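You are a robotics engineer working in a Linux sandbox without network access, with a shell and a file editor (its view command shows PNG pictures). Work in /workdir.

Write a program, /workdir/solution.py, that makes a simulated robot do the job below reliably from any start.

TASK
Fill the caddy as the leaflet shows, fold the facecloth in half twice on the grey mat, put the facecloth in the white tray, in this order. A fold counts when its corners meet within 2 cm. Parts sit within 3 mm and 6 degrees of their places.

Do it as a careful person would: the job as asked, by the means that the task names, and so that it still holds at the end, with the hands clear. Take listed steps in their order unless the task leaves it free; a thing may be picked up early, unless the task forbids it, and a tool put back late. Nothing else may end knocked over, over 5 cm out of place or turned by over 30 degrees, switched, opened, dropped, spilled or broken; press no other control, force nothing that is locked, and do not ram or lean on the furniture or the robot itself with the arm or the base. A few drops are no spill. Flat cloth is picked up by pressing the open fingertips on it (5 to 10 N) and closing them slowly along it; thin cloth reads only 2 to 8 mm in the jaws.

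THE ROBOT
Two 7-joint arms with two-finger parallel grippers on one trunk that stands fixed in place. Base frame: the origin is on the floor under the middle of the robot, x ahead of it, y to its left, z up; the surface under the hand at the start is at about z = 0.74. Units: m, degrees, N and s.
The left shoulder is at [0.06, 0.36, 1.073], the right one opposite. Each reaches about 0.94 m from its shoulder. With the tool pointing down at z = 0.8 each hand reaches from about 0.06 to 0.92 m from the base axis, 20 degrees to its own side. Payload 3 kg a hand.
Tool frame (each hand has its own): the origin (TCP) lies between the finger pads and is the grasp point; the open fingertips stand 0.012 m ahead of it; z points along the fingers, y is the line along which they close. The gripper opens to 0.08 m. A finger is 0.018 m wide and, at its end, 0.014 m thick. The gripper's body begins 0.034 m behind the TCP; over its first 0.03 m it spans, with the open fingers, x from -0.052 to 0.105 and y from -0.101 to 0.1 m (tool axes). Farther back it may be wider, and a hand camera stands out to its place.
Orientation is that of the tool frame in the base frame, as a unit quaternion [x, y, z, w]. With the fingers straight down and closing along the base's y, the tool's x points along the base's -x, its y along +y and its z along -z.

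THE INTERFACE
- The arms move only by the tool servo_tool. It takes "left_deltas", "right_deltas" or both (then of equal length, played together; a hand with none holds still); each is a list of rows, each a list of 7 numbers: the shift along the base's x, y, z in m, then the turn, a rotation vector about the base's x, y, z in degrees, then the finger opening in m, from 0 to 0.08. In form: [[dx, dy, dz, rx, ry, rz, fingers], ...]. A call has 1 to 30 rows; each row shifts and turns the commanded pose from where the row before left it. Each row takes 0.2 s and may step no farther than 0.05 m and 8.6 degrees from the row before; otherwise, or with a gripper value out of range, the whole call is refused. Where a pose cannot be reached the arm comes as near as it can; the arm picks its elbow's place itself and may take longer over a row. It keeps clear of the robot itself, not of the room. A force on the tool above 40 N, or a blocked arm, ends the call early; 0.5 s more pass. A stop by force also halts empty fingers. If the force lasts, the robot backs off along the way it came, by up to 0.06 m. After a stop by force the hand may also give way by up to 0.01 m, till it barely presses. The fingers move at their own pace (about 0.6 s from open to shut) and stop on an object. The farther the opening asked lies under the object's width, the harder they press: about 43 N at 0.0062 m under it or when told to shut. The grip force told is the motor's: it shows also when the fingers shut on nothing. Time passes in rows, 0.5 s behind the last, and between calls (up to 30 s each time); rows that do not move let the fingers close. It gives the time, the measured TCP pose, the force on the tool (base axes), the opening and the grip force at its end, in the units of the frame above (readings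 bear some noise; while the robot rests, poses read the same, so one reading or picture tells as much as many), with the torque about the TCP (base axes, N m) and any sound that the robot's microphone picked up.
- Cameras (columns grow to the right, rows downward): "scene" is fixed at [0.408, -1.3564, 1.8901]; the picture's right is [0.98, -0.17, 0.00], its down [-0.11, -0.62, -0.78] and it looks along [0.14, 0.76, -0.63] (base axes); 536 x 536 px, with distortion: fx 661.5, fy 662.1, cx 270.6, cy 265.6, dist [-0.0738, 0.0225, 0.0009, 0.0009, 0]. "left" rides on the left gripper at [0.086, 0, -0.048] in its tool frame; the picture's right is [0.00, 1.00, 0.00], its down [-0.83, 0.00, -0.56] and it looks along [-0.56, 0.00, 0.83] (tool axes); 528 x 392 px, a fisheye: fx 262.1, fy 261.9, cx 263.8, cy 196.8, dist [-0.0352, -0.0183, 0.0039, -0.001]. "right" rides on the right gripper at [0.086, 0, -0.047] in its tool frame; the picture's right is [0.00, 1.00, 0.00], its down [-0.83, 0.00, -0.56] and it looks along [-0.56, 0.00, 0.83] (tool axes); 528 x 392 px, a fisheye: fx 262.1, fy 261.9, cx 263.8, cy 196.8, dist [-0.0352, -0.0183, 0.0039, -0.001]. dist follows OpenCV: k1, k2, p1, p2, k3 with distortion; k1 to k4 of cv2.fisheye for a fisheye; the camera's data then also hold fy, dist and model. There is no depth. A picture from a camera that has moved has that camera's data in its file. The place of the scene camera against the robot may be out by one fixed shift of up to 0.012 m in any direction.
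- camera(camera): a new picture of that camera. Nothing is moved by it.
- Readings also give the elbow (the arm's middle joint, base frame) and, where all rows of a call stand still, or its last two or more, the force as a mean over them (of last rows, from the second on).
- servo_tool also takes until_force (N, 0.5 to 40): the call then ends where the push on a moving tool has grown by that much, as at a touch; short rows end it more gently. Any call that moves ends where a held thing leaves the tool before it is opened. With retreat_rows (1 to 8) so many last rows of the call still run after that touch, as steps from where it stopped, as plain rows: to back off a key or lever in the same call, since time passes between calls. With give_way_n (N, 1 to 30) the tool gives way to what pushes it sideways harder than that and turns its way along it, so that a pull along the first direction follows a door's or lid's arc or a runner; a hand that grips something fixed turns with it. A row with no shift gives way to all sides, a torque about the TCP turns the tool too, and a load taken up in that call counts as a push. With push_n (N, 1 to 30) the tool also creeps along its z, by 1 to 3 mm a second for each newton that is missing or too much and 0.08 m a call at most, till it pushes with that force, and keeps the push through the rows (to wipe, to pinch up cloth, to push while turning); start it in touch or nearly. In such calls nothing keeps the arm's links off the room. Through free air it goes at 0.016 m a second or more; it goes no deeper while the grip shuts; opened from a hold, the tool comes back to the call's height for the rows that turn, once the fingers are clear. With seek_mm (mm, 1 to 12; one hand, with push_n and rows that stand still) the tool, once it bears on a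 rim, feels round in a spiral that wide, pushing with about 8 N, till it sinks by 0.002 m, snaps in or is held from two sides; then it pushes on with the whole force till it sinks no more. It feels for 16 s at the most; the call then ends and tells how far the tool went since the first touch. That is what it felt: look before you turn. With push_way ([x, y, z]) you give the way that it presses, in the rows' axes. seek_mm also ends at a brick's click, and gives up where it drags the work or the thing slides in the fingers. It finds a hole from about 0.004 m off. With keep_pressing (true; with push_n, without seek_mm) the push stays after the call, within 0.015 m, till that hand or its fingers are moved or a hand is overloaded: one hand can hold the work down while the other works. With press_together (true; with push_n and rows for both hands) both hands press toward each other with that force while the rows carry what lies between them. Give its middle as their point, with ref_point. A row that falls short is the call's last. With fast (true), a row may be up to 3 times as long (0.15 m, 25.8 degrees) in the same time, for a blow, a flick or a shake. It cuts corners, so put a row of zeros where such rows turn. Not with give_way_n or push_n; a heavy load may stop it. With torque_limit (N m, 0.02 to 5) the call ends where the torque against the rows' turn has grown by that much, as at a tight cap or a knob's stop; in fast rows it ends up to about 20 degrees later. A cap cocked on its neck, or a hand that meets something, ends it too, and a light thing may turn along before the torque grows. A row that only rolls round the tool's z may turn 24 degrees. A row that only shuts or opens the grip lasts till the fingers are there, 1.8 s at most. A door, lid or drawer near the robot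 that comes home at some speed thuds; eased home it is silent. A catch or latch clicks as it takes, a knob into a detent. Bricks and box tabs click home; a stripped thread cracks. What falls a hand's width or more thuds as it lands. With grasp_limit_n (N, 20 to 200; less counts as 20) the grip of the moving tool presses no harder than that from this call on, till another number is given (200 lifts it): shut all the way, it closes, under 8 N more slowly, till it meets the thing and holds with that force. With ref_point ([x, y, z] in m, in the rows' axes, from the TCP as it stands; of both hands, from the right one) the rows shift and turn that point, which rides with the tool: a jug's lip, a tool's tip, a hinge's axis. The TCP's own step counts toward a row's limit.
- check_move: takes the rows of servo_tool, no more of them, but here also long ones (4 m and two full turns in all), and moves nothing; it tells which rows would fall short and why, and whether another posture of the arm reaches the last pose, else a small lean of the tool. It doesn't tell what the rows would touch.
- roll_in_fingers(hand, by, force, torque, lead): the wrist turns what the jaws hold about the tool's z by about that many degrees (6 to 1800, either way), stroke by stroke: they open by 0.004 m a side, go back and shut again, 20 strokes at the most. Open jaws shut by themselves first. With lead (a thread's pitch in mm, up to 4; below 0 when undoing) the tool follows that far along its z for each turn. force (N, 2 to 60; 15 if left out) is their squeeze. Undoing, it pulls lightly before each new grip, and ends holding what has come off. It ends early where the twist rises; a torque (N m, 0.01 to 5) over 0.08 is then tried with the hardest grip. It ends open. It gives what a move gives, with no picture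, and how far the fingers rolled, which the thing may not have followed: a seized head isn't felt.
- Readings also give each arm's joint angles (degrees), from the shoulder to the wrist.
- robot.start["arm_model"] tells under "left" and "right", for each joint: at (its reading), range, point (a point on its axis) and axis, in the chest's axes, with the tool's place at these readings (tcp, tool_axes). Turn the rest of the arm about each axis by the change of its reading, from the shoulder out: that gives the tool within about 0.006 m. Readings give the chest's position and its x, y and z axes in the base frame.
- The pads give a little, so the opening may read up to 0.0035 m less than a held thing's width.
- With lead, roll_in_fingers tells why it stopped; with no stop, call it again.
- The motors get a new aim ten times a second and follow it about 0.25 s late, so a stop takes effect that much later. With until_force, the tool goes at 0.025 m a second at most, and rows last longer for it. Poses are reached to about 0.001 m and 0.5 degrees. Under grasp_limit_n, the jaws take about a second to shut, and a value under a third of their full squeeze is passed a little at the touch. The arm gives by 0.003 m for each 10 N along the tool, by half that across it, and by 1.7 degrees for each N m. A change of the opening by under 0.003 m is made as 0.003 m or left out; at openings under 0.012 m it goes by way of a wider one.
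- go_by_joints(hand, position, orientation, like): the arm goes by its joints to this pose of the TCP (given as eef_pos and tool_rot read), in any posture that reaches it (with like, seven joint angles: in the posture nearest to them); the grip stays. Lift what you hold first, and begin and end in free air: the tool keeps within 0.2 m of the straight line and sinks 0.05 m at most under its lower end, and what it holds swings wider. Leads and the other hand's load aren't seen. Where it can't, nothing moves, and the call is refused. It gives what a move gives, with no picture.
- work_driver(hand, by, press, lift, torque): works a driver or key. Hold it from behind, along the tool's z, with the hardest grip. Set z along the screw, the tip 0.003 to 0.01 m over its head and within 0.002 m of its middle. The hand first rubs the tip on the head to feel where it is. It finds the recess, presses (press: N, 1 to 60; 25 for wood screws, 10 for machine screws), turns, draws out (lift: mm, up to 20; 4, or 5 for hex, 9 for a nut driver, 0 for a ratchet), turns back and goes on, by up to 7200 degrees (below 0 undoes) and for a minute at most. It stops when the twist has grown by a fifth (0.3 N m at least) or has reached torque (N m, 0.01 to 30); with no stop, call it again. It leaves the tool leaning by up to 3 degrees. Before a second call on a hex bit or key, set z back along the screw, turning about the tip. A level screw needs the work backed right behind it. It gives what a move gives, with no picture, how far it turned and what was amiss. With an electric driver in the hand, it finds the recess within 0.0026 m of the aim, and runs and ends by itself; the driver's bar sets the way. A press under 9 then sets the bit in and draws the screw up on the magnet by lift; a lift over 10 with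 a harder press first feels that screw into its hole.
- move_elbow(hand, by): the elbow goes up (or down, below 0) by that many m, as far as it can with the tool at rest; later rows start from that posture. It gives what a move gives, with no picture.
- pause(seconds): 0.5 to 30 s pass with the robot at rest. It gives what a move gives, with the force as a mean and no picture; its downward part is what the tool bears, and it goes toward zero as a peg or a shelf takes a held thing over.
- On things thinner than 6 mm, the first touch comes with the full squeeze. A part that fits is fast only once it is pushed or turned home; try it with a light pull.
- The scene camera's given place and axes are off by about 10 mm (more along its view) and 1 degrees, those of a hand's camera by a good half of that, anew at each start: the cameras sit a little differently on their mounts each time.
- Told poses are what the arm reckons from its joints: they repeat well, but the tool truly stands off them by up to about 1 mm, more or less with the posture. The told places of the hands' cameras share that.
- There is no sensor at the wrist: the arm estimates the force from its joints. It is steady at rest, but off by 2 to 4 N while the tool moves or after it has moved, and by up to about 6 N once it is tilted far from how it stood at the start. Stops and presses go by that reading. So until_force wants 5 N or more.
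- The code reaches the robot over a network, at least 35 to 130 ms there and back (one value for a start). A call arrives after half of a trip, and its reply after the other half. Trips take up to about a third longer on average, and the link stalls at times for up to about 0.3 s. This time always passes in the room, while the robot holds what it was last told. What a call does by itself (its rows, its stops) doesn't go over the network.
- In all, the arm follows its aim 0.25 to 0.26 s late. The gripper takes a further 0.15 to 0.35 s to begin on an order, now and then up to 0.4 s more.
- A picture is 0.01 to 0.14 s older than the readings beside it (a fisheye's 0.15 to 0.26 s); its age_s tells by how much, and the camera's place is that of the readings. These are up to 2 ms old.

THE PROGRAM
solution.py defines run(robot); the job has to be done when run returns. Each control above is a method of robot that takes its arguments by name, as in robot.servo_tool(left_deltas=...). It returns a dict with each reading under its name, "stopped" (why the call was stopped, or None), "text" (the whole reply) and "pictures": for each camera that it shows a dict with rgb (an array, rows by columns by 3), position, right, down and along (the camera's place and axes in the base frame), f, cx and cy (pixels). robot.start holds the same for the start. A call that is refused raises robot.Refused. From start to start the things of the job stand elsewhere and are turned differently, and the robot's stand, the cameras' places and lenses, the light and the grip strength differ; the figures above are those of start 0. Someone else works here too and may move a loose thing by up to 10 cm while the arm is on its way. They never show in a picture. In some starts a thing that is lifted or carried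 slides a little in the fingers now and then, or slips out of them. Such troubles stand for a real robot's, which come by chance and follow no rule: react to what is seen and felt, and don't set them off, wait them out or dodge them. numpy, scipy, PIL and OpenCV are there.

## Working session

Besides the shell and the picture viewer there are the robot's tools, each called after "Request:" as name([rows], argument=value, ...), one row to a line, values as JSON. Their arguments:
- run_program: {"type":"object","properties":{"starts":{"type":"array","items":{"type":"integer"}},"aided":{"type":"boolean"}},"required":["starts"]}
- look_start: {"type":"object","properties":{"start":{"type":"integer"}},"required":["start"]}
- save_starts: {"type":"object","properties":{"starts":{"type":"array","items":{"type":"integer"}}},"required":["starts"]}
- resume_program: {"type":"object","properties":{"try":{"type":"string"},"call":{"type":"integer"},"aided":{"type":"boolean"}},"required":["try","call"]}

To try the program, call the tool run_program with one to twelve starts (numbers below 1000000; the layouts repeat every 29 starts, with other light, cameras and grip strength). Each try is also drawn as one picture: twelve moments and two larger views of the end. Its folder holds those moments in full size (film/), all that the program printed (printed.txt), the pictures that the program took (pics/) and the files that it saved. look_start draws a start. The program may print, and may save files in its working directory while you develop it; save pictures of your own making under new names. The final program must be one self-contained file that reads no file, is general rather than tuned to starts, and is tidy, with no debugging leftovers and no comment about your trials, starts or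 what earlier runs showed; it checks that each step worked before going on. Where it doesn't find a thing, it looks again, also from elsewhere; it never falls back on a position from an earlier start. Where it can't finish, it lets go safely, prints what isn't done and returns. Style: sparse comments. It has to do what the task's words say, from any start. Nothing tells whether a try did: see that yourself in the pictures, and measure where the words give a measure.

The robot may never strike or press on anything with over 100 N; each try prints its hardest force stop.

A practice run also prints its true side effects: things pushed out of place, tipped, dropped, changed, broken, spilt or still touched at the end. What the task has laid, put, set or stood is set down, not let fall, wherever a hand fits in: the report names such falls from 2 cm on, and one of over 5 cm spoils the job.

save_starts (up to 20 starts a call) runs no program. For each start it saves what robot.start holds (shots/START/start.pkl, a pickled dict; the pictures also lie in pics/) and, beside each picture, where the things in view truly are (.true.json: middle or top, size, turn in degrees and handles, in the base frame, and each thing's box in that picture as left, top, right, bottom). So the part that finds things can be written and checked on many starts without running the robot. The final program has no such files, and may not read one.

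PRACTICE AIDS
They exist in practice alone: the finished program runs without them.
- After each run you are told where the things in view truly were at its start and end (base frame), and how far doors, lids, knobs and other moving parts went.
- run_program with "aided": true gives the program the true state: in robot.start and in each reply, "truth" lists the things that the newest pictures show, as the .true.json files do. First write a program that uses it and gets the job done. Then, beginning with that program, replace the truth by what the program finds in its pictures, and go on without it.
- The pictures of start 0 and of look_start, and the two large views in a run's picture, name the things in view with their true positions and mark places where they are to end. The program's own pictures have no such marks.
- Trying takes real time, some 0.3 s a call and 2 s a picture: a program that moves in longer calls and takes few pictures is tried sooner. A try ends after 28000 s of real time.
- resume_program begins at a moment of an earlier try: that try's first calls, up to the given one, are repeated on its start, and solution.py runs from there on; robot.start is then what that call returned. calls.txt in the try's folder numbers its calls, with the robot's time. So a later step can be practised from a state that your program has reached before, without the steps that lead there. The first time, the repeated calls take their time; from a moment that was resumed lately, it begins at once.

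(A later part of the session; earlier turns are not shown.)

View /workdir/v/a.png

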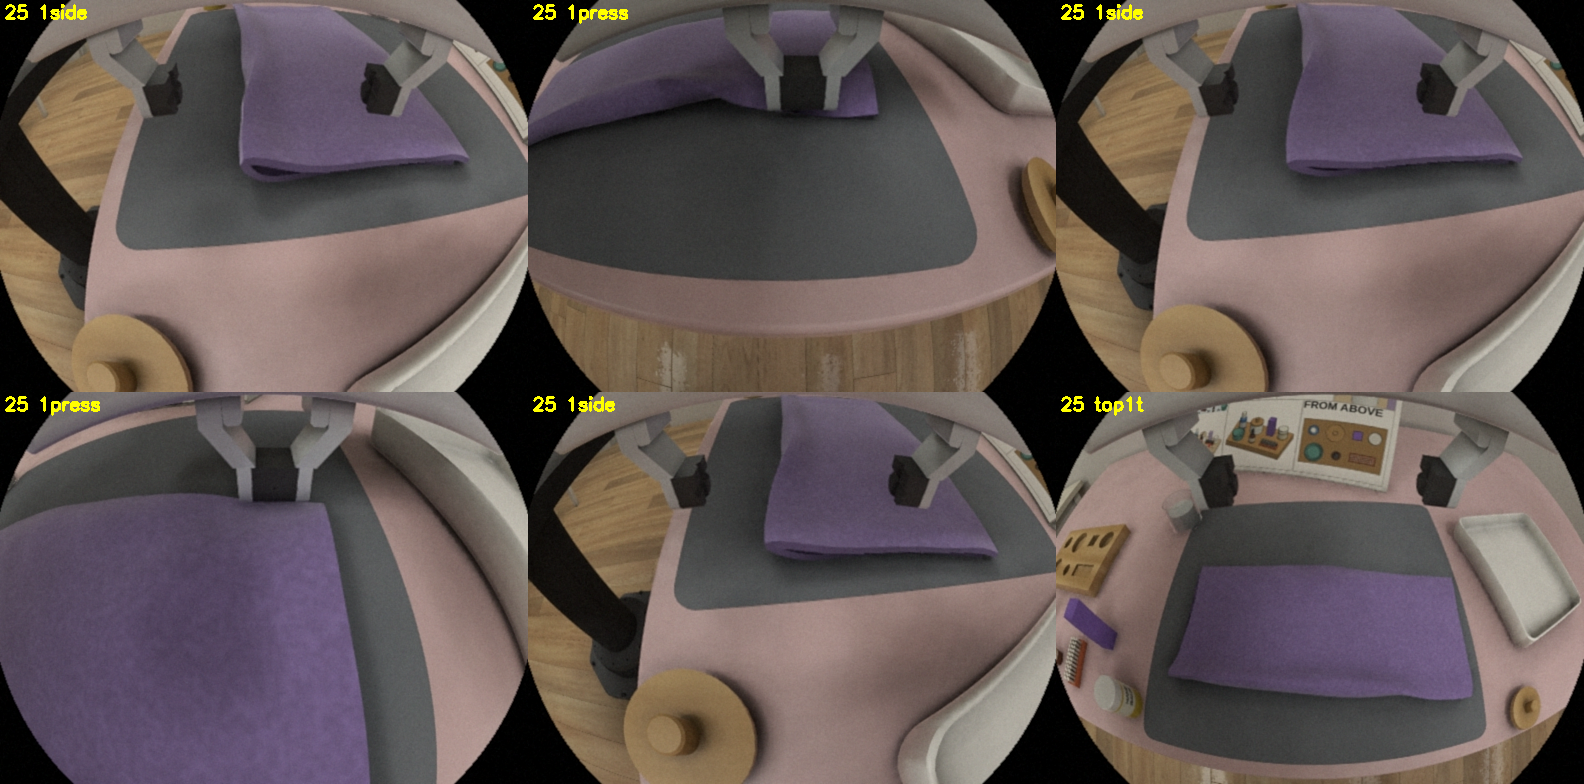

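```bash
cd /workdir; ls; cat xb2.py; cat cam.py
```

```text
ba.py
cam.py
corr0L.npy
crop.py
mont.py
pics
runs
shots
show.py
showm.py
solution.py
start0
t.py
tab.py
tr.py
trace.py
v
x1.py
x2.py
x3.py
x4.py
x5.py
x6.py
x7.py
x8.py
xb2.py
xbase.py
xcloth.py
xkey.py
import numpy as np, cv2, pickle, builtins
from scipy.spatial.transform import Rotation as Rot
def print(*a): builtins.print(*a,file=open("out.txt","a"))
HANDS=('left','right'); SIDE={'left':1,'right':-1}
DOWN=Rot.from_quat([0,1,0,0])
def ori(yaw=0,pitch=0,roll=0):
    return Rot.from_euler('ZYX',[yaw,-pitch,roll],degrees=True)*DOWN
def unit(v): return np.asarray(v,float)/np.linalg.norm(v)
def at(p,z): return np.array([p[0],p[1],z])
def stretch(h,p,q):
    z=q.apply([0,0,1]); d=np.asarray(p)-0.207*z-[0.06,0.36*SIDE[h],1.073]
    a=d@z; return np.hypot(a,np.linalg.norm(d-a*z)-0.088)
def lean(h,p,yaw,lo=0):
    for k in range(lo,31):
        if stretch(h,p,ori(yaw,k))<=0.706: return k
    return 30
class R:
    def __init__(s,robot):
        s.r=robot; s.st=robot.start; s.log=[]; s.T={}; s.upd(s.st); s.cmd={}; s.op={}
        for h in HANDS: s.sync(h); s.op[h]=0.0 if s.st[h+'_grip_force']>10 else s.st[h+'_opening']
    def upd(s,a):
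        for t in a.get('truth') or []:
            if isinstance(t,dict): s.T[t['name']]=t
    def meas(s,h): return np.array(s.st[h+'_eef_pos']),Rot.from_quat(s.st[h+'_tool_rot'])
    def sync(s,h): s.cmd[h]=s.meas(h)
    def move(s,paths,step=0.04,rest=0,quiet=False,**k):
        rows={h:[] for h in paths}
        for leg in zip(*paths.values()):
            D={}
            for h,(p,q,o) in zip(paths,leg):
                p0,q0=s.cmd[h]; p=p0 if p is None else np.array(p,float); q=q0 if q is None else q
                if o is not None: s.op[h]=o
                D[h]=(p-p0,(q*q0.inv()).as_rotvec(degrees=True)); s.cmd[h]=(p,q)
            n=int(max(1,*[np.ceil(max(np.linalg.norm(d)/step,np.linalg.norm(v)/8)) for d,v in D.values()]))
            for h,(d,v) in D.items(): rows[h]+=[[*(d/n),*(v/n),min(s.op[h],0.08)]]*n
        for h in paths: rows[h]+=[[0]*6+[min(s.op[h],0.08)]]*rest
        for i in range(0,len(rows[h]),30):
            s.st=s.r.servo_tool(**{h+'_deltas':rows[h][i:i+30] for h in paths},**k)
            if s.st['stopped']: break
        out=''
        for h in paths:
            e=s.meas(h)[0]-s.cmd[h][0]
            out+=f" {h[0]} {np.round(s.cmd[h][0],3)} e{np.round(e*1000,1)} F{s.st[h+'_contact_force']} op{s.st[h+'_opening']} g{s.st[h+'_grip_force']}"
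            if s.st['stopped'] or 'push_n' in k or (np.linalg.norm(e)>0.0015 and abs(s.st[h+'_contact_force'][2])<4.5): s.sync(h)
        if not quiet: print(round(s.st['time'],1),out,(s.st['stopped'] or '')[:70])
        return s.st['stopped']
    def go(s,h,p=None,q=None,op=None,**k): return s.move({h:[(p,q,op)]},**k)
    def pic(s,c,tag=''):
        a=s.r.camera(camera=c); s.upd(a)
        s.log.append(dict(tag=tag,cam=c,pic=a['pictures'][c],st={k:v for k,v in s.st.items() if k not in('pictures','truth')},truth=a.get('truth')))
        pickle.dump(s.log,open('log.pkl','wb'))
        return a['pictures'][c]
def corners(r):
    t=r.T['facecloth']; return np.array(t['own_corners'])[:,:2]
def show(r,tag):
    t=r.T['facecloth']; c=corners(r)
    print('##',tag,np.round(c*1000).astype(int).tolist(),'top',t['top_z'],'open',t['lies_open'],'| pairs',np.round((c[[3,2]]-c[[0,1]])*1000).tolist(),'max',round(1000*max(np.linalg.norm(a-b) for a in c for b in c)))
def quad(r):
    c=corners(r); ce=c.mean(0)
    far=c[c[:,0]>ce[0]]; far=far[np.argsort(-far[:,1])]; near=c[c[:,0]<ce[0]]; near=near[np.argsort(-near[:,1])]
    ex=unit(far.mean(0)-near.mean(0)); ey=np.array([-ex[1],ex[0]]); yaw=np.degrees(np.arctan2(ex[1],ex[0]))
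    return dict(left=far[0],right=far[1]),dict(left=near[0],right=near[1]),ex,ey,yaw
def touch(r,P,Q,w,z=0.766):
    r.move({h:[(at(P[h],0.86),Q[h],w),(at(P[h],z+0.02),None,None)] for h in P})
    r.move({h:[(at(P[h],z),None,None)] for h in P},step=0.01)
def pinch(r,P,Q,w,shift,f=9,n=8,z=0.766):
    touch(r,P,Q,w,z)
    r.move({h:[(None,None,w)]*6 for h in P},push_n=f,push_way=[0,0,-1])
    r.move({h:[(None,None,w)]+[(r.cmd[h][0]+at(shift[h],0)*max(i-1,0)/n,None,w*max(0,1-i/n)) for i in range(1,n+2)]+[(None,None,0)]*3 for h in P},push_n=f,push_way=[0,0,-1])
    r.move({h:[(None,None,0)] for h in P})
def top(r,tag,y=None):
    y=r.T['facecloth']['centre'][1] if y is None else y
    r.move({'left':[(at(r.cmd['left'][0]+[0,0.05,0],0.93),None,None),([0.5,0.38,0.97],ori(0),0.08)],'right':[(at(r.cmd['right'][0],0.93),None,None),([0.64,y,0.93],ori(0),0.08)]},rest=2); r.pic('right',tag); show(r,tag)
def drag(r):
    far,near,ex,ey,yaw=quad(r); m=np.array(r.T['grey mat']['top'][:2])
    c=(sum(far.values())+sum(near.values()))/4; goal=m+[-0.02,-0.03]
    P={h:near[h]+ex*0.035-SIDE[h]*ey*0.035 for h in HANDS}
    E={h:goal+[(P[h]-c)@ex,(P[h]-c)@ey] for h in HANDS}
    print('drag',np.round(goal-c,3),round(yaw,1))
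    touch(r,P,{h:ori(yaw-45*SIDE[h]) for h in P},0.012)
    r.move({h:[(None,None,None)]*6 for h in P},push_n=6)
    r.move({h:[(at(E[h],r.cmd[h][0][2]),ori(-45*SIDE[h]),None)] for h in P},step=0.005,rest=2,push_n=6)
    print('goal',np.round(goal*1000))
def fold1(r,w,ins,sh,short,sweep,land=172,H=0.10):
    far,near,ex,ey,yaw=quad(r)
    d={h:unit(-ex-SIDE[h]*ey) for h in HANDS}
    P={h:far[h]+d[h]*(ins+w/2) for h in HANDS}
    L={h:lean(h,at(P[h],0.755),yaw-45*SIDE[h]) for h in HANDS}; print('lean',L)
    pinch(r,P,{h:ori(yaw-45*SIDE[h],L[h]) for h in P},w,{h:d[h]*sh*w/2 for h in P})
    for h in P: r.pic(h,'pinched')
    show(r,'pinched')
    G={h:r.cmd[h][0][:2] for h in P}; a=short[0]
    E={h:near[h]+ex*short[0]-SIDE[h]*ey*short[1] for h in P}
    ts=[5,15,30,45,60,75,90,105,120,135,150,162,land]
    def way(h,t):
        s=np.sin(np.radians(t)); k=np.clip(t-20,0,140)/140
        return at(G[h]+(E[h]-G[h])*(1-np.cos(np.radians(t)))/2-SIDE[h]*ey*0.008*s**.5,0.757+H*s),ori(yaw-SIDE[h]*(45+k*(84 if h=='left' else 77)),L[h]*(1-k)),0
    if r.move({h:[way(h,t) for t in ts] for h in P},step=0.02,rest=2): return
    for h in P: r.pic(h,'down')
    r.move({h:[(None,None,0.035)] for h in P},rest=3)
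    for h in P: r.pic(h,'open')
    if sweep: r.move({h:[(r.cmd[h][0]+at(unit(-ex+SIDE[h]*ey)*sweep,0.004),None,None)] for h in P},step=0.01)
    r.move({h:[(r.cmd[h][0]+[0,0,0.06],None,None)] for h in P},step=0.02)
import numpy as np, cv2, pickle
from scipy.spatial.transform import Rotation as Rot
class V:
    def __init__(s,pic,corr=None):
        s.pic=pic; s.rgb=pic['rgb']
        R=np.array([pic['right'],pic['down'],pic['along']]).T
        u,_,vt=np.linalg.svd(R); s.R0=u@vt; s.p0=np.array(pic['position'],float)
        s.set(np.zeros(6) if corr is None else corr)
    def set(s,c):
        s.R=s.R0@Rot.from_rotvec(c[3:]).as_matrix(); s.p=s.p0+s.R0@c[:3]
    def proj(s,P):
        q=(np.asarray(P,float)-s.p)@s.R; k=s.pic['dist']
        r=np.hypot(q[...,0],q[...,1])+1e-12; t=np.arctan2(r,q[...,2]); t2=t*t
        d=t*(1+t2*(k[0]+t2*(k[1]+t2*(k[2]+t2*k[3]))))/r
        return np.stack([s.pic['f']*d*q[...,0]+s.pic['cx'],s.pic['fy']*d*q[...,1]+s.pic['cy']],-1)
    def warp(s,P):
        uv=s.proj(P).astype(np.float32)
        return cv2.remap(s.rgb,uv[...,0],uv[...,1],cv2.INTER_CUBIC)
def plane(o,a,b,ra,rb,res):
    A,B=np.meshgrid(np.arange(ra[0],ra[1],res),np.arange(rb[0],rb[1],res))
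    return np.array(o)+A[...,None]*np.array(a)+B[...,None]*np.array(b)
def grid(im,ra,rb,res,step=0.01):
    im=np.ascontiguousarray(im[...,::-1]); o=im.copy()
    for k in range(int(np.ceil(ra[0]/step)),int(ra[1]/step)+1):
        x=int(round((k*step-ra[0])/res)); cv2.line(o,(x,0),(x,im.shape[0]),(0,255,255) if k%5==0 else (255,255,0),1)
    for k in range(int(np.ceil(rb[0]/step)),int(rb[1]/step)+1):
        x=int(round((k*step-rb[0])/res)); cv2.line(o,(0,x),(im.shape[1],x),(0,255,255) if k%5==0 else (255,255,0),1)
    im=cv2.addWeighted(im,0.75,o,0.25,0)
    for k in range(int(np.ceil(ra[0]/step)),int(ra[1]/step)+1):
        if k%2==0: cv2.putText(im,'%d'%round(k*step*1000),(int((k*step-ra[0])/res)-8,10),0,0.33,(0,0,255),1)
    for k in range(int(np.ceil(rb[0]/step)),int(rb[1]/step)+1):
        if k%2==0: cv2.putText(im,'%d'%round(k*step*1000),(0,int((k*step-rb[0])/res)+3),0,0.33,(0,0,255),1)
    return im
```

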